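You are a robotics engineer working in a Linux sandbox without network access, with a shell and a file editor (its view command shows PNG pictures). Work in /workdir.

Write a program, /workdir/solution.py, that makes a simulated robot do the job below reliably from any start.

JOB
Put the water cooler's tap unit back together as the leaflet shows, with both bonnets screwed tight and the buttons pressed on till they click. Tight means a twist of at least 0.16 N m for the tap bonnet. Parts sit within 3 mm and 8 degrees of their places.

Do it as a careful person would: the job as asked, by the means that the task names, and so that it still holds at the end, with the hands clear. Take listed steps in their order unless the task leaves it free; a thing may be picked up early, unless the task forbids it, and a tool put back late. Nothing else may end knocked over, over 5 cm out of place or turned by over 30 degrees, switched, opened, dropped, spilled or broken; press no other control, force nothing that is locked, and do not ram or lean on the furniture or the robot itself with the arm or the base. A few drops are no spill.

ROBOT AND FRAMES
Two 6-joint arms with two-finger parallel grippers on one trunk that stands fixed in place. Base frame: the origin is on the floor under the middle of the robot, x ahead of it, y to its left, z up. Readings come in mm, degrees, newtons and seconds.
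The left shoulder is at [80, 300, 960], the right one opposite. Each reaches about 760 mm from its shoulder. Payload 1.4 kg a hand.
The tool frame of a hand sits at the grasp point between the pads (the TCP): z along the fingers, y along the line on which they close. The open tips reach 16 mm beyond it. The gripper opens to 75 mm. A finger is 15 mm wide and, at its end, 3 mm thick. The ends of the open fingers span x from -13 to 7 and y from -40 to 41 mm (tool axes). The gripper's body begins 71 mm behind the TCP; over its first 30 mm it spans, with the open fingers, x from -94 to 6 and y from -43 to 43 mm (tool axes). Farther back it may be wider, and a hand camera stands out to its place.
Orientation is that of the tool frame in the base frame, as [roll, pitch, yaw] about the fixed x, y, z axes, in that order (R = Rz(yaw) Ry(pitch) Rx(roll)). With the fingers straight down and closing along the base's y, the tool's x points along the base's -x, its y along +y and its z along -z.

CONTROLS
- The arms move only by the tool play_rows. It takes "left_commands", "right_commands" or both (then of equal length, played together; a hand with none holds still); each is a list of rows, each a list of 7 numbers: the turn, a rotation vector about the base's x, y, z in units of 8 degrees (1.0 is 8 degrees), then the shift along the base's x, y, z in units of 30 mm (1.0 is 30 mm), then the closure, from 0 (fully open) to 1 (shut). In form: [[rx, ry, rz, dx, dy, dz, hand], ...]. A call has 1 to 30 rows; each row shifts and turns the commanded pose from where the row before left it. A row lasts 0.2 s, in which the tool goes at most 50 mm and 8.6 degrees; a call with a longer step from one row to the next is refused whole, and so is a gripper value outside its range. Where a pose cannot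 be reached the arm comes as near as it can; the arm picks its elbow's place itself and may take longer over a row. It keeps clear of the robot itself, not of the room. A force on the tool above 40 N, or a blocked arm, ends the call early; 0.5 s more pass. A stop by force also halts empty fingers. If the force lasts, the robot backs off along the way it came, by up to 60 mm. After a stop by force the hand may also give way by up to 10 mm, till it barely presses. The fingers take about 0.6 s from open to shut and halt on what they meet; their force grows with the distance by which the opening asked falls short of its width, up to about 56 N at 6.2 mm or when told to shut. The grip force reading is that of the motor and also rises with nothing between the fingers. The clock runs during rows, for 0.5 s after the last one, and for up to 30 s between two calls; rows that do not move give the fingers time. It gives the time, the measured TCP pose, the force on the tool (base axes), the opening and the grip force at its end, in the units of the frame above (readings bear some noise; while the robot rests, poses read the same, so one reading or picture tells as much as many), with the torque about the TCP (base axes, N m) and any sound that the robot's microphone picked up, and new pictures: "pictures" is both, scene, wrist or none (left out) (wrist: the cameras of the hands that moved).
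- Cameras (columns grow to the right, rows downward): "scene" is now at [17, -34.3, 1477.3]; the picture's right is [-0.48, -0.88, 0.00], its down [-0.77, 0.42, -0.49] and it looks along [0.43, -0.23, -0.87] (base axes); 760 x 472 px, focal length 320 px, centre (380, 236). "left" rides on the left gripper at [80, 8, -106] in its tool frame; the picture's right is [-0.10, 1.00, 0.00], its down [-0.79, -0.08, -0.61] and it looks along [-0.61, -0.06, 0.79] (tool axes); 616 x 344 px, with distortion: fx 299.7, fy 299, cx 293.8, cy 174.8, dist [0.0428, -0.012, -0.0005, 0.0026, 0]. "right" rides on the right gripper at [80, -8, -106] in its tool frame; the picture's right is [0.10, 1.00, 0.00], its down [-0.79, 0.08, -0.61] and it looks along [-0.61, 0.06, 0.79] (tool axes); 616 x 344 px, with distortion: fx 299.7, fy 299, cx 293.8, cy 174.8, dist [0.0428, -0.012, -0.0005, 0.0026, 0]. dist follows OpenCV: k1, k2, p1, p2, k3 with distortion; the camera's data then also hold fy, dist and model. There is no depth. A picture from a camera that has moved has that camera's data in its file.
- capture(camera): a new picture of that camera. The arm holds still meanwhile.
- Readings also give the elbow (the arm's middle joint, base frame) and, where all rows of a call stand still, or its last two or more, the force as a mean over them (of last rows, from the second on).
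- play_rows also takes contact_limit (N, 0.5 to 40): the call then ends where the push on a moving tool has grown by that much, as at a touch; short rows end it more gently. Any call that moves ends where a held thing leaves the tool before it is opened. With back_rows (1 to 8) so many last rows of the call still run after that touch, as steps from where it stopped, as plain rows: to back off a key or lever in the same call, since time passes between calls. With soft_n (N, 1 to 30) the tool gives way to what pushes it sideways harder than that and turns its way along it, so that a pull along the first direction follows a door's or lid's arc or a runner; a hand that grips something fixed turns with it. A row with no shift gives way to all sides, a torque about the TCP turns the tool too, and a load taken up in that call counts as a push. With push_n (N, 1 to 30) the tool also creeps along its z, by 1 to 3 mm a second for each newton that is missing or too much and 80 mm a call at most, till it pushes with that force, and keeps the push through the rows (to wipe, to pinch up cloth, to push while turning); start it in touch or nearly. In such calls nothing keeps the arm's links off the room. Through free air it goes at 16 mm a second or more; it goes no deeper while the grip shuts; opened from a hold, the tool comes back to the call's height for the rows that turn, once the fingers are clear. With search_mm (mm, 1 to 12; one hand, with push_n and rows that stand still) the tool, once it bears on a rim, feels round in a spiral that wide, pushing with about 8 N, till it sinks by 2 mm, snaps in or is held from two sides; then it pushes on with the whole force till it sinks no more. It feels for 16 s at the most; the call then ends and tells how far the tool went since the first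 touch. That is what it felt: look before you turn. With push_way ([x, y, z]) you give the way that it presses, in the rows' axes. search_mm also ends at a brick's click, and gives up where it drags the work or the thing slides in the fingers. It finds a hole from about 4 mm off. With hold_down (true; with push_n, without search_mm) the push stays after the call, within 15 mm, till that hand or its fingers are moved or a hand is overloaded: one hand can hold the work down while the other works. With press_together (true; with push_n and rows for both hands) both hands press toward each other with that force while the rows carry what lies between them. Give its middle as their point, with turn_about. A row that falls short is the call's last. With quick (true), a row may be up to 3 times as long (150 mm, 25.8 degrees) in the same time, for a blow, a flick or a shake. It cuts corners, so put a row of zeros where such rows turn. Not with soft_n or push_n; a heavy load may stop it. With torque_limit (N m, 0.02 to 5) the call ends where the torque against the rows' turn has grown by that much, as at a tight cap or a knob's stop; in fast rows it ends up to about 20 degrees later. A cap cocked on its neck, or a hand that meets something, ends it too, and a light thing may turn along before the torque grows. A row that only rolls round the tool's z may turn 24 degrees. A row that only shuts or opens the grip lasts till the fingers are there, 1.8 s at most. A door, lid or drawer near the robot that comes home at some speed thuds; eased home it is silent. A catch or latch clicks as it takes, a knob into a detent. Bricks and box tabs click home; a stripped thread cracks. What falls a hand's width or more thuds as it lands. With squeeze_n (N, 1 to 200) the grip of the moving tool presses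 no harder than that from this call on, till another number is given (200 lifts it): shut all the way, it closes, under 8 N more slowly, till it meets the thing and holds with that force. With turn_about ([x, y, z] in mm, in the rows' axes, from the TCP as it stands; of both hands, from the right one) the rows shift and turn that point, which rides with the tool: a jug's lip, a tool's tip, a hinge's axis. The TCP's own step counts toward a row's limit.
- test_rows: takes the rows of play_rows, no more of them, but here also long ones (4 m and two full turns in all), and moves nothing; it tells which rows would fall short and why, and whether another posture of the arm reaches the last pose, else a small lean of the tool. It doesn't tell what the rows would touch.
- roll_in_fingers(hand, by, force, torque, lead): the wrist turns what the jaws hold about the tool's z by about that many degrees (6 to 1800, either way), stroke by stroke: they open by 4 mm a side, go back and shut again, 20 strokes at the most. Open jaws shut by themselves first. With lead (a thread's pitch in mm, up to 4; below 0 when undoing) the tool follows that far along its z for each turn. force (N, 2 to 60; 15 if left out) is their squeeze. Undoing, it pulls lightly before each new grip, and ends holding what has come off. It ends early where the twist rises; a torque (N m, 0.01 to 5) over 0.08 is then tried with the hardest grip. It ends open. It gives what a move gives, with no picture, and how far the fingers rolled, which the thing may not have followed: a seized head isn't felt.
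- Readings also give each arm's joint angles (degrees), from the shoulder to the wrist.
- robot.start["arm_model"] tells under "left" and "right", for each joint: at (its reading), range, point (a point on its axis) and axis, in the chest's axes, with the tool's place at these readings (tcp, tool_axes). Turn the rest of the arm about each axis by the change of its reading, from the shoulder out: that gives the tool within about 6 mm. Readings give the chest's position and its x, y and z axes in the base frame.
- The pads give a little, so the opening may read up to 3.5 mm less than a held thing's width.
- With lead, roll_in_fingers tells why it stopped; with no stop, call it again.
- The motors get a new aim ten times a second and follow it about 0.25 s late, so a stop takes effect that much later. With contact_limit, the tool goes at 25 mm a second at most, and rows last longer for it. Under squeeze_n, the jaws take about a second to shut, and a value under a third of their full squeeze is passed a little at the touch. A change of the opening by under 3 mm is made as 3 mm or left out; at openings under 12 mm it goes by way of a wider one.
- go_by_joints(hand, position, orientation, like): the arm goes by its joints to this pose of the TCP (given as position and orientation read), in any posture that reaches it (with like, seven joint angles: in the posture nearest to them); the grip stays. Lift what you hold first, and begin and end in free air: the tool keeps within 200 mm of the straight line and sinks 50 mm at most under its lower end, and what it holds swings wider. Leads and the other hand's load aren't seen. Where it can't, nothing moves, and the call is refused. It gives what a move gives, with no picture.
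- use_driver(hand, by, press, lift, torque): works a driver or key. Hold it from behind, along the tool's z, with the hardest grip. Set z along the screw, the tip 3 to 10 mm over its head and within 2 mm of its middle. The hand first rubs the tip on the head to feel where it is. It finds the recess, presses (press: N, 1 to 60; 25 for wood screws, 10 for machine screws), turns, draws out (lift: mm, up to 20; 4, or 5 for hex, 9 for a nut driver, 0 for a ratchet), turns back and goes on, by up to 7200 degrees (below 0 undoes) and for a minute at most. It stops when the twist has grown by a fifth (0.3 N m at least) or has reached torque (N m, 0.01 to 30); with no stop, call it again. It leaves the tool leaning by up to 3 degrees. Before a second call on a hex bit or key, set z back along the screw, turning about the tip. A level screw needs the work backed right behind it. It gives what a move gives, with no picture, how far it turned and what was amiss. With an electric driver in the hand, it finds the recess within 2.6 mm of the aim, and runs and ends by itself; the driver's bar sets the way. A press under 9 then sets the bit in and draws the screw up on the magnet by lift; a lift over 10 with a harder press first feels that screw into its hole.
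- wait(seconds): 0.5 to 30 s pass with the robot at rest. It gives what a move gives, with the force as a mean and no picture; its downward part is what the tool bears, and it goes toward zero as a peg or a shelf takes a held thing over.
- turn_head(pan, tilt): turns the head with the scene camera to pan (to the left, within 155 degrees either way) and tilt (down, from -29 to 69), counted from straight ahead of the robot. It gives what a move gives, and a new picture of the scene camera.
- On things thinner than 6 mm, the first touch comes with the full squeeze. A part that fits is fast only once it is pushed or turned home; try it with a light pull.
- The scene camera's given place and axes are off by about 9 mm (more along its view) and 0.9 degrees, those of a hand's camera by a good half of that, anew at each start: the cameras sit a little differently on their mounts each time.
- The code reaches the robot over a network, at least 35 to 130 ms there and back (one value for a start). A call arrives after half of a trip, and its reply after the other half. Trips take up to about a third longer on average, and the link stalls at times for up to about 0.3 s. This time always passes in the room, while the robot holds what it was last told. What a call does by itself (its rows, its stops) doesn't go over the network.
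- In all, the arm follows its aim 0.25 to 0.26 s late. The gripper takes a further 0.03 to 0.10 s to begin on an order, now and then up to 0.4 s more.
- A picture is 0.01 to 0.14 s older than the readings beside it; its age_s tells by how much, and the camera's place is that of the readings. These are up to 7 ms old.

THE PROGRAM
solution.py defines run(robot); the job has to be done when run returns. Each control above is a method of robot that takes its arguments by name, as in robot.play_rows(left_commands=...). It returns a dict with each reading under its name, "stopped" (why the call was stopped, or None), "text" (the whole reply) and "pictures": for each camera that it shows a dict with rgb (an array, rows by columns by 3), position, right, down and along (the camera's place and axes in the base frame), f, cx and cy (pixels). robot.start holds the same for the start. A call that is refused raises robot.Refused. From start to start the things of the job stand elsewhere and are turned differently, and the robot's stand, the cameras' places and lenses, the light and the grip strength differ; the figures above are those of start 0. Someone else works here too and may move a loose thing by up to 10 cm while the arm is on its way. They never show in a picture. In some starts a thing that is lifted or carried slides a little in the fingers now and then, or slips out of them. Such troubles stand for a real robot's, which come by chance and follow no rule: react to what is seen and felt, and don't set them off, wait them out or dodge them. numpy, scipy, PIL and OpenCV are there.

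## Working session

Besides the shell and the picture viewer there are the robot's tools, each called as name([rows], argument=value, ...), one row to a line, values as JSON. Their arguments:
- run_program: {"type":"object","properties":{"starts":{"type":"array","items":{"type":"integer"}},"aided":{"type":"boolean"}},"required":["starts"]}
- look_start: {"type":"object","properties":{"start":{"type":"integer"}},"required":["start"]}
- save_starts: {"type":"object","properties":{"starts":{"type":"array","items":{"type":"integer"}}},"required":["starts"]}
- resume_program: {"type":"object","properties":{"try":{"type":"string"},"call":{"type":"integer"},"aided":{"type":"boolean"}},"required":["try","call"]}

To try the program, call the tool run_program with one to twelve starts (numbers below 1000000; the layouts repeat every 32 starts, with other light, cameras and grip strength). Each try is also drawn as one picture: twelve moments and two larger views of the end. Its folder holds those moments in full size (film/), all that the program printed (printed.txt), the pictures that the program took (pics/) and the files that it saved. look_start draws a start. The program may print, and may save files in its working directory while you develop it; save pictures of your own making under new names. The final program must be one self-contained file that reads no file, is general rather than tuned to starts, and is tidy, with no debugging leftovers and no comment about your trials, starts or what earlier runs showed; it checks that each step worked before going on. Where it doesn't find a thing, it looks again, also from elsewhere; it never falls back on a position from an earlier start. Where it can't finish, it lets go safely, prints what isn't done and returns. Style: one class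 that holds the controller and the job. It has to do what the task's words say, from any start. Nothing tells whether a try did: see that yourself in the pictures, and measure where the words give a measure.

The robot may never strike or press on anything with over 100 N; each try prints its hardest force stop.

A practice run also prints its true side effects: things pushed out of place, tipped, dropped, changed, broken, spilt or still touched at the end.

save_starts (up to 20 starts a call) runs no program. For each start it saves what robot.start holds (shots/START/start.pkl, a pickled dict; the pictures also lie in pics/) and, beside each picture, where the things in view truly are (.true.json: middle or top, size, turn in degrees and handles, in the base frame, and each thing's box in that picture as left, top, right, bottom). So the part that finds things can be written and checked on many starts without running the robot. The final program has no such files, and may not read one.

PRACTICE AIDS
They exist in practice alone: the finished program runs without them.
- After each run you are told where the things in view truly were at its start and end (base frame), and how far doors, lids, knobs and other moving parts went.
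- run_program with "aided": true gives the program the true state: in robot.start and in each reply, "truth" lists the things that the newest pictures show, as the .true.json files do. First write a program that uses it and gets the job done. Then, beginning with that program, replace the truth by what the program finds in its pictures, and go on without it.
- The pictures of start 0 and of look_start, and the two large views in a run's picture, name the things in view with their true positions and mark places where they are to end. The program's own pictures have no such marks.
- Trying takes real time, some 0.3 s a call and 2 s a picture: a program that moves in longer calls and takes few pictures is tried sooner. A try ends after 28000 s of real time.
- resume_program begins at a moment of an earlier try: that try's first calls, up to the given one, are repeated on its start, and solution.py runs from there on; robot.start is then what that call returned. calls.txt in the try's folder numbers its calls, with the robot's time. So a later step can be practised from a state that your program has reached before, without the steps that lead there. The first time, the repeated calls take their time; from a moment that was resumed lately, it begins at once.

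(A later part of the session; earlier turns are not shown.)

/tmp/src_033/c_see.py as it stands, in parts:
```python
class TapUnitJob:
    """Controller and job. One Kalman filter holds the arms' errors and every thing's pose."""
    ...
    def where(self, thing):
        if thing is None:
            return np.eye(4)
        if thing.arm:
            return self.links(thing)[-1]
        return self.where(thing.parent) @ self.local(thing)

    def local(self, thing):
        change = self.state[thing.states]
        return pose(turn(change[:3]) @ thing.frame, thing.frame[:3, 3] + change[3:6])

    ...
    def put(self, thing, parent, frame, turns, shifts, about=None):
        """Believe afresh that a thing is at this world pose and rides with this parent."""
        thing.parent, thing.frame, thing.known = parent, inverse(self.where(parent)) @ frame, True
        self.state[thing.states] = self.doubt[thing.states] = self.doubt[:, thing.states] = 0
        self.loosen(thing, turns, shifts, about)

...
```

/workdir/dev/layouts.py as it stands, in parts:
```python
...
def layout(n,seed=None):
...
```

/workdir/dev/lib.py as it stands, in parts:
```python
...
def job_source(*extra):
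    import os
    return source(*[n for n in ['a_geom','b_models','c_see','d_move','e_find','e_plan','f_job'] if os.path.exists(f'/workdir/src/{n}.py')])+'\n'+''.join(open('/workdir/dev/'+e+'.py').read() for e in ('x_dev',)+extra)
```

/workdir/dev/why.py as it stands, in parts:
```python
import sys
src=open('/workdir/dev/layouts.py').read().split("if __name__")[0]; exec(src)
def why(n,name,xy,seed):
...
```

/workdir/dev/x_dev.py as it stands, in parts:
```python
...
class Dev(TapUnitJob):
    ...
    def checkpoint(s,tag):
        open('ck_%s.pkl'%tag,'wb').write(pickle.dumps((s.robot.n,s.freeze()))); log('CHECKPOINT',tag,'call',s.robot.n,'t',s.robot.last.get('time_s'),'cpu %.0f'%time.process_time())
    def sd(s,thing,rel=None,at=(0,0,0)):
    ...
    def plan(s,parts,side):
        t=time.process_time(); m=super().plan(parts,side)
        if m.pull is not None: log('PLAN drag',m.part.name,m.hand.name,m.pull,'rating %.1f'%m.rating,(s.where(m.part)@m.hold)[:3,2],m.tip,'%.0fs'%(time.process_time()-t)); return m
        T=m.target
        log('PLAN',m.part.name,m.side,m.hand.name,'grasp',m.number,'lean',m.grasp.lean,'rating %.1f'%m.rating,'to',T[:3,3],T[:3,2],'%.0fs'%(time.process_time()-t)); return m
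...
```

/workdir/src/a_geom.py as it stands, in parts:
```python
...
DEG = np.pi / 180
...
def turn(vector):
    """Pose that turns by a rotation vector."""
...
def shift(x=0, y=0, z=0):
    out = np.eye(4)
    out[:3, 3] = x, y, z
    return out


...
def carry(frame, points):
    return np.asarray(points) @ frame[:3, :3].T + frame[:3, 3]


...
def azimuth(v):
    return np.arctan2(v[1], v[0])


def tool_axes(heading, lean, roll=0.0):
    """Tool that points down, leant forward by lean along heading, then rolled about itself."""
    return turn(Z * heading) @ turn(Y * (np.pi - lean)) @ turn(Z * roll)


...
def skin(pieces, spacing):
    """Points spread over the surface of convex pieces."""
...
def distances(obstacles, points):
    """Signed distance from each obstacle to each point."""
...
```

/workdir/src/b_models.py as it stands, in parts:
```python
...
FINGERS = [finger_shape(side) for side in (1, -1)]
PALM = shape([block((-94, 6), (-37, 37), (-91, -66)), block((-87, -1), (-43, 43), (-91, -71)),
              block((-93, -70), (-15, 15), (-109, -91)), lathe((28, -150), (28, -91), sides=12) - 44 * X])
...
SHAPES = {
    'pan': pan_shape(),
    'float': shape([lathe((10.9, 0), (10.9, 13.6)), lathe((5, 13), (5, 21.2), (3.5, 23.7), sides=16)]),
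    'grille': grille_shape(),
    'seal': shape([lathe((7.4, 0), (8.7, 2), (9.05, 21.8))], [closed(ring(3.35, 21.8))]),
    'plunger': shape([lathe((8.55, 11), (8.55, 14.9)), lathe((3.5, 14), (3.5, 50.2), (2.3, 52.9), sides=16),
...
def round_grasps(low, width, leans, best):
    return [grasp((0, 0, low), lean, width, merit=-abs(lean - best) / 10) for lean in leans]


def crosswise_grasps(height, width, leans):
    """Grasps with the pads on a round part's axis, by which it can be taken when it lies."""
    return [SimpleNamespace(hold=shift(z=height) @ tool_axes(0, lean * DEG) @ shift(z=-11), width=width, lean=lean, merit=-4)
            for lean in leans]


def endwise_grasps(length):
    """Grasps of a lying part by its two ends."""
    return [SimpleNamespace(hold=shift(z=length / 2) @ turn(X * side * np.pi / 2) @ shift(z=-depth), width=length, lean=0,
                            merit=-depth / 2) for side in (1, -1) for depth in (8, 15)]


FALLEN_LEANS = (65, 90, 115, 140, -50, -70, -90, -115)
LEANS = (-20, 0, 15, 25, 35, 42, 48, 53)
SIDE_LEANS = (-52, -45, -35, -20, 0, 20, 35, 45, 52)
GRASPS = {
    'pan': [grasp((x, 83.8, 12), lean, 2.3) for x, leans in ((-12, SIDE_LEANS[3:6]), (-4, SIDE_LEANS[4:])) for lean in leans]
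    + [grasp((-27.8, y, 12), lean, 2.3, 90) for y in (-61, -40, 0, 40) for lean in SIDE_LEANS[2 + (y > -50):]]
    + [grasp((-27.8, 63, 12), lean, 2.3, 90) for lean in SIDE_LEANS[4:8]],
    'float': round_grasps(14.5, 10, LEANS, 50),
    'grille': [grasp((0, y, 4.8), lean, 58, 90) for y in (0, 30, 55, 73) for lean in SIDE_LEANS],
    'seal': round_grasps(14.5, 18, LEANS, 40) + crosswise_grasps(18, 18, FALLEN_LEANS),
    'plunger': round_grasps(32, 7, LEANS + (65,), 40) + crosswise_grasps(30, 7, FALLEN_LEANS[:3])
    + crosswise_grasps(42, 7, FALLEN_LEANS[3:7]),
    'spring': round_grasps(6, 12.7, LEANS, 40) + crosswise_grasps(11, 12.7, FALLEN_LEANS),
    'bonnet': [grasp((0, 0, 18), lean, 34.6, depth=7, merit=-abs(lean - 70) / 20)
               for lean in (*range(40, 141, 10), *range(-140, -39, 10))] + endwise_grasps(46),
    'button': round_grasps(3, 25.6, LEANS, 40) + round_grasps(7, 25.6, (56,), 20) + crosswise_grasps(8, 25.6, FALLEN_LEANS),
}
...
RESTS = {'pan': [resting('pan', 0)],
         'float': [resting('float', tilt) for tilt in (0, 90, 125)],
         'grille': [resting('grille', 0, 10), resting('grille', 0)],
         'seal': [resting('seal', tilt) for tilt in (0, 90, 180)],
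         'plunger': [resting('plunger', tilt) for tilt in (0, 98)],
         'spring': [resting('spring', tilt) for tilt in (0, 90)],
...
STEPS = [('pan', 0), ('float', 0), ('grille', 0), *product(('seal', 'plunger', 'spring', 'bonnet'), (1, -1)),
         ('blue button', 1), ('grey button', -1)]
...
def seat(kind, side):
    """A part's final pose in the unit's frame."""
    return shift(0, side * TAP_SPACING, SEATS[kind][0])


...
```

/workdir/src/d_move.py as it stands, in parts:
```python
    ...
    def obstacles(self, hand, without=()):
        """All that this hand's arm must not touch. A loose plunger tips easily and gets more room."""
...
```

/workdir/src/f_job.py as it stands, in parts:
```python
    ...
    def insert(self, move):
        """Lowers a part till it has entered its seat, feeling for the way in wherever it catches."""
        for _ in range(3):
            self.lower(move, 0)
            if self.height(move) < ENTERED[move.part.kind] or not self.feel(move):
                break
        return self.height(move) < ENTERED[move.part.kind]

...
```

```bash
cd /workdir && grep -nE "DROP|TROUB|PLAN|confirm|locate|INSTALLED|FAILED" runs/034_start107/dev.txt | cut -c1-200 | sed -n 1,60p
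```

```text
5: locate 9 blue button [(2.7, [582.0, 282.0, 748.0])]
6: locate 9 seal [(3.2, [568.0, -299.0, 751.0]), (2.5, [335.0, -30.0, 751.0])]
7: locate 9 seal [(2.5, [335.0, -30.0, 751.0]), (0.9, [517.0, -268.0, 751.0])]
8: locate 9 float [(2.8, [521.0, -269.0, 752.0]), (0.6, [399.0, -70.0, 752.0])]
9: locate 9 grille [(2.0, [336.0, -176.0, 754.0]), (0.8, [335.0, -235.0, 754.0])]
10: locate 9 pan [(2.2, [316.0, 192.0, 752.0])]
11: locate 9 bonnet [(2.3, [413.0, -232.0, 757.0]), (1.6, [453.0, 165.0, 757.0])]
12: confirm True ['0.99', '0.99', '0.99', '0.85', '0.46', '0.46'] bonnet@mat [ -58.2 -160.3   17.4] ax[-57.3  -0.1] y-179.9 d[ 1.3 -1.2  0.4] t90
13: locate 10 bonnet [(1.6, [453.0, 165.0, 757.0]), (0.8, [294.0, 284.0, 757.0])]
14: confirm True ['0.93', '0.93', '0.93', '0.93', '0.86', '0.85'] bonnet@mat [-19.4 241.3  17.4] ax[-55.7 -13.4] y-166.5 d[ 0.8 -0.9  0.4] t90
15: locate 11 plunger [(2.9, [398.0, -70.0, 766.0]), (2.3, [297.0, -313.0, 766.0])]
16: locate 11 plunger [(2.3, [297.0, -313.0, 766.0])]
17: locate 11 grey button [(2.1, [400.0, -304.0, 748.0]), (0.6, [259.0, 23.0, 748.0])]
18: locate 11 spring [(3.1, [613.0, -356.0, 749.0]), (2.2, [435.0, 82.0, 749.0])]
19: locate 11 spring [(2.2, [435.0, 82.0, 749.0]), (0.5, [567.0, -314.0, 749.0])]
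20: PLAN pan 0 right grasp 17 lean 20 rating 18.1 to [-1.4  0.  21.2] [-0.3 -0.   1. ] 1s
30:  DROP ('pan', 0) 7 of 71 [-171.5  264.2   71.5]
31:  TROUBLE #62 the pan slipped out
33:  locate 4 pan [(3.0, [326.0, 192.0, 752.0]), (0.7, [318.0, 255.0, 752.0])]
34:  confirm True [] pan@mat [-168.6  261.8    0.5] ax[-0.1 -0.2] y6.5 d[ 1.  -0.8  0.5] t0
35: PLAN pan 0 right grasp 17 lean 20 rating 18.1 to [-1.4  0.  21.2] [-0.3  0.   1. ] 1s
67: INSTALLED pan 0
69: PLAN float 0 right grasp 4 lean 35 rating 15.7 to [-0.5  0.  19.4] [-0.3  0.   1. ] 1s
78:  DROP ('float', 0) 2 of 38 [  12.2 -196.2   59.7]
79:  TROUBLE #156 the float slipped out
81:  locate 4 float [(1.6, [551.0, -199.0, 750.0]), (0.5, [595.0, 260.0, 752.0])]
82:  confirm True ['0.95', '0.95', '0.95', '0.95', '0.80', '0.74'] float@mat [  54.6 -121.5   10.9] ax[-29.1 -49.4] y-120.5 d[ 1.  -1.5 -0.1] t90
83: TROUBLE #170 found no way to grasp the float and seat it
85:  locate 4 float [(2.4, [543.0, -203.0, 751.0])]
86:  confirm True ['0.95', '0.95', '0.93', '0.93', '0.93', '0.84'] float@mat [  54.7 -121.5   10.9] ax[-29.2 -49.3] y-120.7 d[ 1.2 -1.4 -0.1] t90
87: TROUBLE #180 found no way to grasp the float and seat it
89:  locate 4 float [(2.4, [544.0, -203.0, 751.0])]
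90:  confirm True ['0.95', '0.95', '0.95', '0.93', '0.92', '0.84'] float@mat [  54.6 -121.6   10.9] ax[-29.3 -49.3] y-120.7 d[ 1.3 -1.5 -0.1] t90
91: TROUBLE #190 found no way to grasp the float and seat it
93:  locate 4 float [(2.4, [544.0, -203.0, 751.0])]
94:  confirm True ['0.98', '0.98', '0.98', '0.98', '0.97', '0.85'] float@mat [  54.2 -121.3   10.9] ax[-27.1 -50.5] y-118.2 d[ 1.4 -1.4 -0.1] t90
95: TROUBLE #200 found no way to grasp the float and seat it
97:  locate 4 float [(2.3, [544.0, -203.0, 751.0])]
98:  confirm True ['0.95', '0.95', '0.94', '0.94', '0.92', '0.79'] float@mat [  54.6 -121.7   10.9] ax[-29.1 -49.3] y-120.6 d[ 1.4 -1.6 -0.1] t90
99: TROUBLE #210 found no way to grasp the float and seat it
101:  locate 4 float [(2.4, [544.0, -203.0, 751.0])]
102:  confirm True ['0.92', '0.92', '0.92', '0.90', '0.81', '0.74'] float@mat [  54.6 -121.6   10.9] ax[-29.  -49.4] y-120.4 d[ 1.5 -1.5 -0.1] t90
103: TROUBLE #220 found no way to grasp the float and seat it
105:  locate 4 float [(2.4, [544.0, -202.0, 751.0])]
106:  confirm True ['0.97', '0.97', '0.97', '0.93', '0.78', '0.61'] float@mat [  54.5 -121.4   10.9] ax[-28.5 -49.7] y-119.8 d[ 1.5 -1.3 -0.1] t90
107: TROUBLE #230 found no way to grasp the float and seat it
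109:  locate 4 float [(2.3, [544.0, -202.0, 751.0])]
110:  confirm True ['0.90', '0.90', '0.88', '0.88', '0.82', '0.61'] float@mat [  54.5 -121.6   10.9] ax[-28.8 -49.6] y-120.1 d[ 1.5 -1.5 -0.1] t90
111: TROUBLE #240 found no way to grasp the float and seat it
113:  locate 4 float [(2.4, [545.0, -202.0, 751.0])]
114:  confirm True ['0.97', '0.97', '0.97', '0.95', '0.94', '0.85'] float@mat [  54.3 -121.3   10.9] ax[-27.9 -50.1] y-119.1 d[ 1.5 -1.3 -0.1] t90
115: TROUBLE #250 found no way to grasp the float and seat it
117:  locate 4 float [(2.4, [545.0, -202.0, 751.0])]
118:  confirm True ['0.95', '0.95', '0.95', '0.92', '0.80', '0.64'] float@mat [  54.5 -121.5   10.9] ax[-28.6 -49.6] y-120.0 d[ 1.5 -1.4 -0.1] t90
119: TROUBLE #260 found no way to grasp the float and seat it
121:  locate 4 float [(1.6, [549.0, -194.0, 750.0])]
122:  confirm True ['0.90', '0.90', '0.76', '0.76', '0.72', '0.62'] float@mat [  54.6 -121.1   10.9] ax[-26.7 -50.7] y-117.7 d[ 2.  -1.2 -0.1] t90
123: TROUBLE #270 found no way to grasp the float and seat it
125:  locate 4 float [(2.3, [544.0, -202.0, 751.0])]
126:  confirm True ['0.94', '0.94', '0.92', '0.90', '0.87', '0.87'] float@mat [  54.3 -121.3   10.9] ax[-27.6 -50.2] y-118.8 d[ 1.5 -1.4 -0.1] t90
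```

```bash
cd /workdir && cat dev/layouts.py; cat dev/ed.py; cat dev/build.py
```

```text
"""offline planning over all layouts: layouts.py [list]"""
import sys,re
sys.path.insert(0,'/workdir/dev'); from lib import *
exec(job_source())
def log(*a): pass
def layout(n,seed=None):
    st=pickle.load(open('/workdir/shots/%d/start.pkl'%n,'rb'))
    class R: start=st; Refused=Exception
    j=Dev(Wrap(R))
    blk=open('/workdir/all_starts.txt').read().split('== ')[n+1].split('\n')[1:]; T=[]
    for l in blk:
        if '[' not in l: continue
        name=l[:l.index('[')].strip(); v=[float(x) for x in re.findall(r'-?\d+\.?\d*',l[l.index('['):])]
        if name in NAMES: T.append(dict(name=name,centre=v[:3],yaw=v[6],tilt=v[7],foot_top_z=v[8:10]))
    U=[t for t in T if t['name']=='cooler tap unit']; g=[t for t in T if t['name']=='drip grille']
    O=truth_frame(U[0]) if U else shift(g[0]['centre'][0]+158.5,g[0]['centre'][1]+105,740)
    j.put(j.mat,None,O,0,0); j.put(j.unit,j.mat,O,0,0)
    for t in T:
        k=NAMES[t['name']]
        if k=='unit': continue
        p=[p for p in j.parts if p.name.split()[0]==k and not p.known][0]; j.put(p,j.mat,truth_frame(t),0,0)
    for h in j.hands:
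        if seed is not None:
            e=np.random.default_rng(seed*7+h.side+1).normal(size=6)*JOINT_ERROR; f=forward(h.shoulder,TRUED_POSTURE)
            j.state[h.states[:6]]=e; j.state[h.states[12:]]=-joint_twists(f,f[-1,:3,3])[3:]@e
        j.note_posture(h,forward(h.shoulder,np.array([40*h.side,3,88,72,0,0])*DEG)[-1],75)
    return j
def simulate(j,show=True):
    out=[]
    for name,side in STEPS:
        parts=[p for p in j.parts if p.name==name and p.known and p.parent is j.mat]
        if not parts: out.append(name[:4]+':absent'); continue
        tag=''
        for k in range(4):
            try: m=TapUnitJob.plan(j,parts,side)
            except RuntimeError: out.append('%s:NONE%s'%(name[:4],[j.local(p)[:2,3].round().tolist() for p in parts])); m=None; break
            if j.leeway: tag+='L'
            if m.rating<12: tag+='(%.0f)'%m.rating
            if m.pull is not None:
                tag+='G%s'%m.pull[:2].round().tolist(); j.put(m.part,j.mat,shift(*m.pull)@j.where(m.part),0,0); m.part.drags+=1; continue
            if m.side is not None: break
            tag+='D'; j.put(m.part,j.mat,j.where(j.mat)@m.target,0,0)
        if tag: out.append(name[:4]+':'+tag)
        j.put(m.part if m else parts[0],j.unit,j.where(j.unit)@seat(parts[0].kind,side),0,0)
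        if name=='bonnet' and m:
            try: r=TapUnitJob.plan_strokes(j,m.part); (r[2]-r[3])/DEG<59 and out.append('stroke%.0f'%((r[2]-r[3])/DEG))
            except RuntimeError: out.append('stroke:NONE')
    return out
if __name__=='__main__':
    for n in map(int,sys.argv[1].split(',')):
        t=time.process_time(); j=layout(n,n+int(sys.argv[2]) if len(sys.argv)>2 else None); print(n,j.where(j.mat)[:2,3].round(),*simulate(j),'%.0fs'%(time.process_time()-t),flush=True)
def sub(f,a,b,n=1):
    p='/workdir/'+(f if '/' in f else 'src/'+f)+'.py'; s=open(p).read()
    assert s.count(a)>=1,('NOT FOUND',f,a[:70]); assert n==0 or s.count(a)==n,('COUNT',s.count(a),f,a[:70])
    open(p,'w').write(s.replace(a,b))
def method(f,name,text):
    """replace whole method (or insert before method `name` if text defines another one too)"""
    import re
    p='/workdir/'+(f if '/' in f else 'src/'+f)+'.py'; s=open(p).read()
    m=re.search(r'(    @staticmethod\n)?    def %s\(.*?(?=\n\n    def |\n\n    @|\n\n    # ---|\Z)'%name,s,re.S); assert m,name
    open(p,'w').write(s[:m.start()]+text.strip('\n')+('\n' if m.end()==len(s) else '')+s[m.end():])
import sys
names=['a_geom','b_models','c_see','d_move','e_find','e_plan','f_job']
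import os
s=''.join(open(f'/workdir/src/{n}.py').read() for n in names if os.path.exists(f'/workdir/src/{n}.py'))
for t in sys.argv[1:]: s+='\n\n'+open(f'/workdir/dev/{t}.py').read()
open('/workdir/solution.py','w').write(s); compile(s,'solution.py','exec'); print(len(s.split('\n')),'lines')
```

```bash
cd /workdir && export OMP_NUM_THREADS=1 OPENBLAS_NUM_THREADS=1 && cat > dev/falls.py <<'E'
"""offline coverage of fallen parts: falls.py FROM TO [kinds]"""
import sys
sys.path.insert(0,'/workdir/dev'); _a=sys.argv; sys.argv=sys.argv[:1]
exec(open('/workdir/dev/layouts.py').read().split("if __name__")[0]); sys.argv=_a
def case(seed,kinds=None):
    R=np.random.default_rng(seed); n=int(R.integers(32)); j=layout(n,seed)
    cand=[i for i,(name,_) in enumerate(STEPS) if (not kinds and name not in('pan','grille') or kinds and name.split()[-1] in kinds)]
    i=int(R.choice(cand))
    for name,side in STEPS[:i]:
        P=[p for p in j.parts if p.name==name and p.known and p.parent is j.mat]
        if P: j.put(P[0],j.unit,j.where(j.unit)@seat(P[0].kind,side),0,0)
    name,side=STEPS[i]; P=[p for p in j.parts if p.name==name and p.known and p.parent is j.mat]
    if not P: return None
    p=P[0]; home=j.local(p); p.home=home; O=j.obstacles(j.hands[0],[p])[1:]
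    for _ in range(200):
        r=int(R.integers(len(RESTS[p.kind]))); 
        if r==0 and R.random()<.7: continue
        xy=home[:2,3]+R.normal(size=2)*45+R.uniform(0,.6)*-home[:2,3]*(R.random()<.4); F=j.where(j.mat)@shift(*xy)@turn(Z*R.uniform(0,6.28))@RESTS[p.kind][r]
        if xy[0]>-225 and distances(O,carry(F,j.skins[p.kind])).min()>0.5: break
    j.put(p,j.mat,F,0,0); return j,p,side,'L%d %s r%d at %s yaw %.0f'%(n,name,r,xy.round(),azimuth(F[:3,2])/DEG)
def solve(j,p,side):
    tag=''
    for k in range(6):
        try: m=TapUnitJob.plan(j,[p],side)
        except RuntimeError: return tag+' NONE'
        if j.leeway: tag+='L'
        if m.rating<10: tag+='(%.0f)'%m.rating
        if m.pull is not None:
            tag+='G'; j.put(p,j.mat,shift(*m.pull)@j.where(p),0,0); p.drags+=1; continue
        if m.side is not None: return tag+'S'
        tag+='D%d'%m.number; j.put(p,j.mat,j.where(j.mat)@m.target,0,0)
    return tag+' LOOP'
if __name__=='__main__':
    kinds=sys.argv[3].split(',') if len(sys.argv)>3 else None; bad=tot=0
    for seed in (range(int(sys.argv[1]),int(sys.argv[2])) if sys.argv[2]!='-' else map(int,sys.argv[1].split(','))):
        c=case(seed,kinds)
        if not c: continue
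        t=time.process_time(); r=solve(*c[:3]); tot+=1; bad+=r[-1]!='S'
        if r[-1]!='S' or 'L' in r or '(' in r or sys.argv[2]=='-': print(seed,c[3],r,'%.0fs'%(time.process_time()-t),flush=True)
    print(bad,'of',tot,'cpu %.0f'%time.process_time())
E
timeout 560 python3 dev/falls.py 0 100
```

```text
5 L21 bonnet r2 at [  70. -197.] yaw 16 L(9)D10S 14s
7 L30 spring r1 at [ 56. 163.] yaw 2  NONE 5s
9 L13 blue button r2 at [-56. 292.] yaw -50 LD12S 16s
11 L4 seal r2 at [ -61. -244.] yaw 25  NONE 4s
12 L19 seal r2 at [  50. -238.] yaw -119  NONE 3s
13 L28 blue button r2 at [ 33. 365.] yaw -139  NONE 6s
14 L4 blue button r1 at [182. 283.] yaw 23  NONE 5s
15 L29 bonnet r2 at [ -94. -222.] yaw -101 LD10S 12s
16 L17 spring r1 at [ 55. 247.] yaw -45  NONE 7s
19 L18 plunger r1 at [-58. 199.] yaw -166  NONE 5s
26 L27 spring r1 at [ -5. 254.] yaw -132 LS 3s
29 L29 float r1 at [  44. -366.] yaw 142  NONE 8s
31 L17 blue button r2 at [-149.  138.] yaw 76 LD12S 15s
32 L28 seal r2 at [-93. -79.] yaw -12  NONE 4s
34 L2 float r2 at [ -16. -165.] yaw -36  NONE 3s
35 L3 plunger r1 at [-86. 297.] yaw 163  NONE 7s
41 L21 grey button r2 at [ -29. -179.] yaw -176 LD12S 7s
45 L29 spring r1 at [147. 314.] yaw -74  NONE 7s
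46 L16 blue button r2 at [ -89. -106.] yaw -43 LD12S 9s
48 L4 plunger r1 at [ 64. 153.] yaw -170  NONE 4s
49 L1 plunger r1 at [-49. 280.] yaw -135  NONE 7s
50 L25 bonnet r2 at [ -1. 142.] yaw 23 LD10S 12s
53 L24 float r2 at [  13. -197.] yaw -65  NONE 5s
54 L9 seal r2 at [  46. -204.] yaw 76  NONE 3s
55 L30 blue button r2 at [ 35. 372.] yaw -107 LD12S 10s
56 L11 bonnet r2 at [ -53. -136.] yaw 23 LD10S 14s
59 L25 spring r1 at [  56. -176.] yaw 40  NONE 5s
64 L16 grey button r2 at [-113.  -84.] yaw -5 LD12S 8s
65 L5 float r1 at [  73. -199.] yaw 52  NONE 5s
69 L1 spring r1 at [ 161. -307.] yaw -164  NONE 7s
75 L21 seal r2 at [-45. 226.] yaw 5  NONE 5s
77 L1 bonnet r2 at [-96. 129.] yaw 167 LD10S 12s
78 L23 plunger r1 at [   2. -146.] yaw -105 (9)S 3s
79 L3 grey button r2 at [ -47. -148.] yaw 172 LD12S 8s
81 L1 plunger r1 at [ 170. -272.] yaw 91  NONE 5s
82 L22 grey button r2 at [  34. -168.] yaw 94 LD12S 16s
83 L23 plunger r1 at [-55. 154.] yaw -40 LD11S 7s
85 L22 float r2 at [-97.  57.] yaw 16  NONE 5s
87 L19 spring r1 at [ -13. -166.] yaw 31 LS 4s
88 L16 seal r2 at [ -9. 181.] yaw 62 L(9)D11D14S 15s
90 L20 plunger r1 at [ 68. 254.] yaw -121  NONE 6s
94 L1 seal r2 at [-121.  284.] yaw -157  NONE 6s
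24 of 98 cpu 406
```

```bash
cd /workdir && export OMP_NUM_THREADS=1 OPENBLAS_NUM_THREADS=1 && cp -r src /tmp/src_037 && grep -hE "^ *confirm True|DROP|slipped" runs/03[1-4]*/dev.txt runs/027*/dev.txt | grep -A1 -E "DROP|slipped" | grep confirm | sed -E "s/\['.*'\]//" | cut -c1-130; python3 - <<'E'
import sys; sys.path.insert(0,'dev'); from ed import *
sub('b_models','''def crosswise_grasps(height, width, leans):
    """Grasps with the pads on a round part's axis, by which it can be taken when it lies."""
    return [SimpleNamespace(hold=shift(z=height) @ tool_axes(0, lean * DEG) @ shift(z=-11), width=width, lean=lean, merit=-4)
            for lean in leans]


def endwise_grasps(length):
    """Grasps of a lying part by its two ends."""
    return [SimpleNamespace(hold=shift(z=length / 2) @ turn(X * side * np.pi / 2) @ shift(z=-depth), width=length, lean=0,
                            merit=-depth / 2) for side in (1, -1) for depth in (8, 15)]


FALLEN_LEANS = (65, 90, 115, 140, -50, -70, -90, -115)
''','''def crosswise_grasps(height, width, beyond, leans):
    """Grasps of a lying round part at a height on its axis, with the fingertips so far beyond that axis."""
    grasps = []
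    for lean in leans:
        frame, way = tool_axes(0, lean * DEG) @ shift(z=-11), np.sign(lean)
        corners = carry(frame, FINGERS[0].pieces[0].corners)
        depths = way * corners[:, 0]
        level = corners[depths > depths.max() - 2, 2].mean()
        grasps.append(SimpleNamespace(hold=shift(way * (beyond - depths.max()), 0, height - level / 2) @ frame,
                                      width=width, lean=lean, merit=-4))
    return grasps


def endwise_grasps(length, depths):
    """Grasps of a lying part by its two ends."""
    return [SimpleNamespace(hold=shift(z=length / 2) @ turn(X * side * np.pi / 2) @ shift(z=-depth), width=length, lean=0,
                            merit=-depth / 2) for side in (1, -1) for depth in depths]


FROM_TOP, FROM_FOOT = (35, 50, 65, 90, -50, -70, -90), (115, 140, -105, -120, -135, -147)
''')
sub('b_models',"""    'float': round_grasps(14.5, 10, LEANS, 50),""","""    'float': round_grasps(14.5, 10, LEANS, 50) + crosswise_grasps(19, 10, 5, FROM_TOP[2:])
    + crosswise_grasps(8, 21.8, 7, FROM_TOP + FROM_FOOT),""")
sub('b_models',"""crosswise_grasps(18, 18, FALLEN_LEANS),""","""crosswise_grasps(18, 18, 6, FROM_TOP)
    + crosswise_grasps(6, 17.6, 6, FROM_FOOT) + endwise_grasps(21.8, (12,)),""")
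sub('b_models',"""crosswise_grasps(30, 7, FALLEN_LEANS[:3])
    + crosswise_grasps(42, 7, FALLEN_LEANS[3:7]),""","""crosswise_grasps(31, 7, 4, FROM_TOP + FROM_FOOT),""")
sub('b_models',"""crosswise_grasps(11, 12.7, FALLEN_LEANS),""","""crosswise_grasps(10, 12.7, 4.8, FROM_TOP + FROM_FOOT)
    + endwise_grasps(17.4, (14,)),""")
sub('b_models',"endwise_grasps(46),","endwise_grasps(46, (8, 15)),")
sub('b_models',""" + crosswise_grasps(8, 25.6, FALLEN_LEANS),""",""" + crosswise_grasps(8, 25.6, 7, FROM_TOP)
    + crosswise_grasps(4, 25.6, 7, FROM_FOOT) + endwise_grasps(16.7, (10,)),""")
E
timeout 560 python3 dev/falls.py 7,9,11,12,13,14,16,19,29,32,34,35,45,48,49,53,54,59,65,69,75,81,85,90,94 -
```

```text
  confirm True  plunger@mat [-63.3 248.7  10.6] ax[ -7.  -56.3] y82.9 d[ 0.3 -0.3 -0.1] t98
  confirm True  grille@mat [-112.5  -92.6    9. ] ax[0. 0.] y-176.1 d[ 7.8 -2.2 -5.5] t13
  confirm True  grille@mat [-132.1 -103.9    5.8] ax[ 9.3 -0.1] y-0.7 d[ 0.1  0.1 -0.7] t10
  confirm True [] pan@mat [-141.2  332.7   -0.3] ax[-0.3  0. ] y0.8 d[-1.7 -0.7 -0.3] t0
  confirm True  grille@mat [-158.4 -111.2   10.6] ax[-6.8 -0.7] y156.5 d[-0.6 -0.4  0.1] t8
  confirm True  grille@mat [ -71.9 -100.9    7.3] ax[ -4.1 -14.6] y76.7 d[-0.8 -0.2 -1.3] t23
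  confirm True  grille@mat [-158.7 -111.4   12.5] ax[-6.7 -1.9] y159.6 d[-0.5  1.1  2.9] t7
  confirm True  grille@mat [-156.   -27.7   10.9] ax[0.3 5.3] y160.5 d[0.6 2.  2.4] t6
  confirm True [] pan@mat [-141.8  140.    -7.5] ax[-5.2 -0.5] y3.0 d[-0.4  0.4 -7.6] t0
  confirm True  plunger@mat [-101.6    2.4    0. ] ax[0. 0.] y1.9 d[-0.3 -0.2  0.5] t0
  confirm True  spring@mat [-24.7 164.2   6.4] ax[54.  19.1] y19.4 d[0.  1.3 0.4] t90
  confirm True  spring@mat [ 55.9 169.5   6.4] ax[ 53.4 -20.9] y-21.4 d[ 2.2 -0.5 -1.6] t0
  confirm True  grille@mat [-229.4 -114.3    0. ] ax[-0.   0.5] y103.7 d[ 0.9 -0.2 -0.5] t0
  confirm True  seal@mat [-104.9   49.1    0. ] ax[0. 0.] y-0.5 d[ 1.3  0.1 -0.1] t0
  confirm True  seal@mat [ -10.9 -220.4   -0. ] ax[0. 0.] y1.2 d[ 0.9 -0.7 -0.1] t0
  confirm True  plunger@mat [ -20.  -141.4    0. ] ax[0. 0.] y1.9 d[ 0.7 -0.7  0.5] t0
  confirm True  spring@mat [-91.1   4.3   6.4] ax[ 13.  -55.8] y-76.8 d[ 0.5 -0.5  0.4] t90
  confirm True  blue button@mat [-75.1 197.5  -0. ] ax[0. 0.] y-2.2 d[-2.6  1.9  0.3] t0
  confirm True [] pan@mat [-168.6  261.8    0.5] ax[-0.1 -0.2] y6.5 d[ 1.  -0.8  0.5] t0
  confirm True  float@mat [  54.6 -121.5   10.9] ax[-29.1 -49.4] y-120.5 d[ 1.  -1.5 -0.1] t90
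  confirm True  grille@mat [-166.1  -97.6   10. ] ax[-0.   0.3] y2.1 d[ 1.9 -1.1 -0.5] t0
  confirm True  plunger@mat [-104.2    6.9   -0. ] ax[0. 0.] y1.5 d[ 1.1 -0.7  0.4] t0
  confirm True [] pan@mat [-167.5  166.4    0.3] ax[-0.2 -0.5] y10.8 d[-0.3 -0.6  0.3] t0
  confirm True  seal@mat [  22.5 -232.3   -0. ] ax[0. 0.] y-3.8 d[  22.5 -284.2 -166.1] t0
  confirm True  plunger@mat [ 179.4 -243.9   -0. ] ax[0. 0.] y1.3 d[-0.3 -0.2  0.4] t0
  confirm True  spring@mat [ 43.8 184.    0.2] ax[0. 0.] y-0.1 d[-0.1 -0.1  0.8] t0
  confirm True  bonnet@mat [ -71.2 -148.3   17.4] ax[-53.2  21.2] y158.3 d[-0.2  0.7 -0.6] t90
  confirm True  grey button@mat [  39.5 -353.     0. ] ax[0. 0.] y1.6 d[-0.4 -0.8  0.4] t0
  confirm True  grey button@mat [  46.5 -327.4    0. ] ax[0. 0.] y-0.3 d[0.1 0.  0.4] t0
  confirm True [] pan@mat [-197.4  149.1   -0.6] ax[-0.8  1.2] y135.3 d[-0.9 -0.5 -0.6] t0
  confirm True  float@mat [  37.1 -301.    -0. ] ax[0. 0.] y-3.4 d[ 0.  -1.1 -0.2] t0
  confirm True  plunger@mat [-124.1  266.2    0. ] ax[0. 0.] y1.5 d[-1.  -1.   0.5] t0
  confirm True  spring@mat [  63.4 -179.     0.2] ax[0. 0.] y-1.7 d[-0.5 -1.4  0.8] t0
  confirm True  blue button@mat [-10.8 270.8  -0. ] ax[0. 0.] y0.6 d[0.8 1.  0.3] t0
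7 L30 spring r1 at [ 56. 163.] yaw 2 D16S 4s
9 L13 blue button r2 at [-56. 292.] yaw -50 D17S 10s
11 L4 seal r2 at [ -61. -244.] yaw 25 D16S 10s
12 L19 seal r2 at [  50. -238.] yaw -119 D19D16S 22s
13 L28 blue button r2 at [ 33. 365.] yaw -139 L(8)D19S 21s
14 L4 blue button r1 at [182. 283.] yaw 23 L(7)D17S 14s
16 L17 spring r1 at [ 55. 247.] yaw -45 D22S 5s
19 L18 plunger r1 at [-58. 199.] yaw -166 S 0s
29 L29 float r1 at [  44. -366.] yaw 142 D11D7S 26s
32 L28 seal r2 at [-93. -79.] yaw -12 D16S 11s
34 L2 float r2 at [ -16. -165.] yaw -36 D21D8S 20s
35 L3 plunger r1 at [-86. 297.] yaw 163 D13S 2s
45 L29 spring r1 at [147. 314.] yaw -74 D22S 4s
48 L4 plunger r1 at [ 64. 153.] yaw -170 D13S 3s
49 L1 plunger r1 at [-49. 280.] yaw -135 S 0s
53 L24 float r2 at [  13. -197.] yaw -65 GD20D7S 28s
54 L9 seal r2 at [  46. -204.] yaw 76 D16S 11s
59 L25 spring r1 at [  56. -176.] yaw 40 D16S 4s
65 L5 float r1 at [  73. -199.] yaw 52 D21D7S 23s
69 L1 spring r1 at [ 161. -307.] yaw -164 D12S 6s
75 L21 seal r2 at [-45. 226.] yaw 5 D16S 11s
81 L1 plunger r1 at [ 170. -272.] yaw 91 GD18S 8s
85 L22 float r2 at [-97.  57.] yaw 16 D23D7S 38s
90 L20 plunger r1 at [ 68. 254.] yaw -121 S 1s
94 L1 seal r2 at [-121.  284.] yaw -157 D16S 10s
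0 of 25 cpu 296
```

```bash
cd /workdir && export OMP_NUM_THREADS=1 OPENBLAS_NUM_THREADS=1 && cat > dev/gcheck.py <<'E'
import sys
sys.path.insert(0,'/workdir/dev'); from lib import *
exec(job_source())
S=skin(FINGERS[0].pieces,1.0); P=skin(PALM.pieces,4)
for kind in ('float','seal','plunger','spring','button','bonnet'):
    out=[]
    for i,g in enumerate(GRASPS[kind]):
        f=S+[0,g.width/2,0]; pts=carry(g.hold,np.vstack([f,f*[1,-1,1],P]))
        d=min((pts@p.planes[:,:3].T+p.planes[:,3]).max(1).min() for p in SHAPES[kind].pieces)
        face=carry(g.hold,f[f[:,1]<g.width/2+.3]); t=face[np.min([(face@p.planes[:,:3].T+p.planes[:,3]).max(1) for p in SHAPES[kind].pieces],0)<.45]
        out.append('%d:%d pen%.1f z%s'%(i,g.lean,-d,'%.0f-%.0f'%(t[:,2].min(),t[:,2].max()) if len(t) else '-'))
    print(kind,' | '.join(out))
E
python3 dev/gcheck.py
```

```text
float 0:-20 pen0.0 z15-21 | 1:0 pen0.0 z15-22 | 2:15 pen-0.0 z15-22 | 3:25 pen0.0 z16-22 | 4:35 pen0.0 z15-21 | 5:42 pen0.0 z14-22 | 6:48 pen-0.0 z15-21 | 7:53 pen0.0 z14-21 | 8:65 pen3.9 z10-22 | 9:90 pen0.8 z13-21 | 10:-50 pen1.9 z12-21 | 11:-70 pen4.5 z7-22 | 12:-90 pen5.6 z1-22 | 13:35 pen0.0 z-0-14 | 14:50 pen0.0 z-0-14 | 15:65 pen0.0 z-0-14 | 16:90 pen-0.0 z2-14 | 17:-50 pen0.0 z1-14 | 18:-70 pen0.0 z-0-14 | 19:-90 pen0.0 z-0-14 | 20:115 pen0.0 z1-14 | 21:140 pen0.0 z-0-14 | 22:-105 pen0.0 z-0-14 | 23:-120 pen0.0 z-0-14 | 24:-135 pen0.0 z-0-14 | 25:-147 pen-0.0 z-0-14
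seal 0:-20 pen0.0 z15-22 | 1:0 pen0.0 z15-22 | 2:15 pen0.1 z15-22 | 3:25 pen0.0 z15-22 | 4:35 pen0.1 z14-22 | 5:42 pen0.1 z14-22 | 6:48 pen0.1 z15-22 | 7:53 pen0.0 z14-22 | 8:35 pen-0.1 z2-22 | 9:50 pen0.0 z9-22 | 10:65 pen0.0 z9-22 | 11:90 pen0.1 z12-22 | 12:-50 pen0.0 z12-22 | 13:-70 pen0.1 z9-22 | 14:-90 pen0.0 z7-22 | 15:115 pen0.1 z2-15 | 16:140 pen0.1 z1-12 | 17:-105 pen0.1 z2-13 | 18:-120 pen0.2 z2-15 | 19:-135 pen0.2 z2-18 | 20:-147 pen0.2 z2-22 | 21:0 pen-0.0 z22-22 | 22:0 pen-0.0 z-0-0
plunger 0:-20 pen0.0 z32-50 | 1:0 pen0.0 z32-51 | 2:15 pen-0.0 z33-50 | 3:25 pen0.0 z33-50 | 4:35 pen-0.0 z33-51 | 5:42 pen0.0 z32-51 | 6:48 pen-0.0 z32-51 | 7:53 pen0.0 z32-50 | 8:65 pen-0.0 z32-51 | 9:35 pen1.6 z12-43 | 10:50 pen0.0 z23-51 | 11:65 pen0.0 z22-46 | 12:90 pen-0.0 z25-41 | 13:-50 pen0.0 z26-37 | 14:-70 pen0.0 z24-36 | 15:-90 pen-0.0 z21-37 | 16:115 pen0.0 z26-38 | 17:140 pen0.0 z24-36 | 18:-105 pen1.8 z11-38 | 19:-120 pen1.8 z11-40 | 20:-135 pen1.9 z11-42 | 21:-147 pen1.9 z19-45
spring 0:-20 pen0.0 z6-17 | 1:0 pen0.0 z6-16 | 2:15 pen0.0 z7-17 | 3:25 pen0.0 z7-17 | 4:35 pen0.0 z6-16 | 5:42 pen0.0 z6-16 | 6:48 pen0.0 z6-16 | 7:53 pen0.0 z6-16 | 8:35 pen0.0 z0-16 | 9:50 pen0.0 z1-17 | 10:65 pen0.0 z1-17 | 11:90 pen0.0 z4-16 | 12:-50 pen0.0 z4-16 | 13:-70 pen0.0 z1-15 | 14:-90 pen-0.0 z1-16 | 15:115 pen0.0 z4-16 | 16:140 pen0.0 z2-16 | 17:-105 pen0.0 z1-16 | 18:-120 pen0.0 z1-17 | 19:-135 pen0.0 z1-16 | 20:-147 pen-0.0 z1-16 | 21:0 pen0.2 z17-17 | 22:0 pen0.2 z-0-0
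button 0:-20 pen0.1 z3-14 | 1:0 pen0.1 z3-13 | 2:15 pen0.1 z3-14 | 3:25 pen0.1 z3-14 | 4:35 pen0.1 z3-13 | 5:42 pen0.1 z3-13 | 6:48 pen0.1 z3-13 | 7:53 pen0.1 z3-13 | 8:56 pen0.1 z7-14 | 9:35 pen0.1 z-0-13 | 10:50 pen0.1 z-0-14 | 11:65 pen0.1 z-0-13 | 12:90 pen0.0 z2-13 | 13:-50 pen0.1 z1-14 | 14:-70 pen0.1 z-0-14 | 15:-90 pen0.1 z-0-14 | 16:115 pen0.1 z-0-13 | 17:140 pen0.1 z-0-10 | 18:-105 pen0.1 z-0-11 | 19:-120 pen0.1 z-0-13 | 20:-135 pen0.1 z-0-13 | 21:-147 pen0.0 z-0-13 | 22:0 pen-0.0 z17-17 | 23:0 pen-0.0 z-0-0
bonnet 0:40 pen0.1 z18-42 | 1:50 pen0.1 z18-42 | 2:60 pen0.1 z18-42 | 3:70 pen0.0 z18-42 | 4:80 pen0.0 z18-42 | 5:90 pen0.0 z18-40 | 6:100 pen0.0 z19-39 | 7:110 pen0.1 z21-40 | 8:120 pen0.1 z22-41 | 9:130 pen0.1 z22-42 | 10:140 pen0.1 z21-42 | 11:-140 pen0.0 z20-42 | 12:-130 pen0.0 z18-43 | 13:-120 pen0.0 z16-42 | 14:-110 pen0.0 z17-42 | 15:-100 pen0.0 z21-42 | 16:-90 pen0.0 z24-43 | 17:-80 pen0.0 z24-42 | 18:-70 pen0.1 z23-42 | 19:-60 pen0.1 z21-40 | 20:-50 pen0.1 z18-39 | 21:-40 pen0.1 z18-40 | 22:0 pen-0.0 z46-46 | 23:0 pen-0.0 z46-46 | 24:0 pen-0.0 z-0-0 | 25:0 pen-0.0 z-0-0
```

```bash
cd /workdir && export OMP_NUM_THREADS=1 OPENBLAS_NUM_THREADS=1 && python3 - <<'E'
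import sys; sys.path.insert(0,'dev'); from ed import *
sub('b_models',"""round_grasps(14.5, 10, LEANS, 50) + crosswise_grasps(19, 10, 5, FROM_TOP[2:])
    + crosswise_grasps(8, 21.8, 7, FROM_TOP + FROM_FOOT),""","""round_grasps(14.5, 10, LEANS, 50) + crosswise_grasps(8, 21.8, 7, FROM_TOP + FROM_FOOT),""")
sub('b_models',"""crosswise_grasps(31, 7, 4, FROM_TOP + FROM_FOOT),""","""crosswise_grasps(33, 7, 4, FROM_TOP + FROM_FOOT[:2])
    + crosswise_grasps(43, 7, 3.2, FROM_FOOT[2:]),""")
E
python3 dev/gcheck.py | grep -E "^plunger"; timeout 560 python3 dev/falls.py 100 170
```

```text
plunger 0:-20 pen0.0 z32-50 | 1:0 pen0.0 z32-51 | 2:15 pen-0.0 z33-50 | 3:25 pen0.0 z33-50 | 4:35 pen-0.0 z33-51 | 5:42 pen0.0 z32-51 | 6:48 pen-0.0 z32-51 | 7:53 pen0.0 z32-50 | 8:65 pen-0.0 z32-51 | 9:35 pen0.6 z14-45 | 10:50 pen0.0 z25-50 | 11:65 pen0.0 z24-48 | 12:90 pen-0.0 z27-43 | 13:-50 pen0.0 z28-39 | 14:-70 pen0.0 z26-38 | 15:-90 pen-0.0 z23-39 | 16:115 pen0.0 z28-40 | 17:140 pen0.0 z26-38 | 18:-105 pen0.0 z33-50 | 19:-120 pen1.5 z26-51 | 20:-135 pen1.9 z22-51 | 21:-147 pen1.9 z31-51
105 L8 bonnet r2 at [-25. 229.] yaw -42 LD10S 14s
107 L3 bonnet r2 at [-148.  -98.] yaw 150 LD10S 12s
111 L15 seal r2 at [-95.  96.] yaw -73 LD16D15S 33s
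114 L5 bonnet r2 at [  69. -157.] yaw 114  NONE 9s
123 L0 bonnet r2 at [  20. -209.] yaw 77  NONE 27s
124 L28 bonnet r2 at [  4. 259.] yaw 64 LD10S 27s
128 L22 bonnet r2 at [ -46. -266.] yaw -29 LD10S 27s
133 L16 grey button r2 at [  -8. -135.] yaw -137 LD17S 12s
141 L12 bonnet r2 at [-42. 252.] yaw 138 LD10S 20s
169 L28 spring r1 at [100. 363.] yaw -78 LS 4s
2 of 70 cpu 518
```

```bash
cd /workdir && export OMP_NUM_THREADS=1 OPENBLAS_NUM_THREADS=1 && python3 - <<'E'
import sys; sys.path.insert(0,'dev'); from ed import *
sub('b_models',"""crosswise_grasps(33, 7, 4, FROM_TOP + FROM_FOOT[:2])
    + crosswise_grasps(43, 7, 3.2, FROM_FOOT[2:]),""","""crosswise_grasps(34, 7, 4, FROM_TOP + FROM_FOOT[:2])
    + crosswise_grasps(13, 17.1, 6.5, FROM_FOOT[2:]),""")
sub('b_models',"""+ endwise_grasps(46, (8, 15)),""","""+ endwise_grasps(46, (8, 15))
    + crosswise_grasps(12, 34.6, 9, FROM_FOOT[2:]),""")
E
python3 dev/gcheck.py | grep -E "^plunger" | cut -c200-; timeout 560 python3 dev/falls.py 105,114,123,124,19,35,48,49,81,90,83,29,34,53,65,85 -; python3 dev/layouts.py 4,5,11,13 0
```

```text
| 9:35 pen0.0 z15-46 | 10:50 pen0.0 z26-50 | 11:65 pen0.0 z25-49 | 12:90 pen-0.0 z28-44 | 13:-50 pen0.0 z29-40 | 14:-70 pen0.0 z27-39 | 15:-90 pen-0.0 z24-40 | 16:115 pen0.0 z29-41 | 17:140 pen0.0 z27-39 | 18:-105 pen0.0 z11-15 | 19:-120 pen0.0 z11-15 | 20:-135 pen-0.0 z11-15 | 21:-147 pen-0.0 z11-15
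105 L8 bonnet r2 at [-25. 229.] yaw -42 D27S 2s
114 L5 bonnet r2 at [  69. -157.] yaw 114 D27S 3s
123 L0 bonnet r2 at [  20. -209.] yaw 77 D27S 5s
124 L28 bonnet r2 at [  4. 259.] yaw 64 D27S 3s
19 L18 plunger r1 at [-58. 199.] yaw -166 S 0s
35 L3 plunger r1 at [-86. 297.] yaw 163 D13S 3s
48 L4 plunger r1 at [ 64. 153.] yaw -170 D13S 3s
49 L1 plunger r1 at [-49. 280.] yaw -135 S 0s
81 L1 plunger r1 at [ 170. -272.] yaw 91 LGD18S 13s
90 L20 plunger r1 at [ 68. 254.] yaw -121 S 1s
83 L23 plunger r1 at [-55. 154.] yaw -40 D16S 4s
29 L29 float r1 at [  44. -366.] yaw 142 D12D7S 23s
34 L2 float r2 at [ -16. -165.] yaw -36 D16D7S 30s
53 L24 float r2 at [  13. -197.] yaw -65 GD15D7S 26s
65 L5 float r1 at [  73. -199.] yaw 52 D16D7S 18s
85 L22 float r2 at [-97.  57.] yaw 16 D18D7S 30s
0 of 16 cpu 168
4 [594. -20.] blue:L(6)G[-65.0, 38.0] grey:(12) 17s
5 [394. -20.] 13s
11 [494. -70.] bonn:D bonn:D 15s
13 [394.  30.] pan:D gril:(10) bonn:D 16s
```

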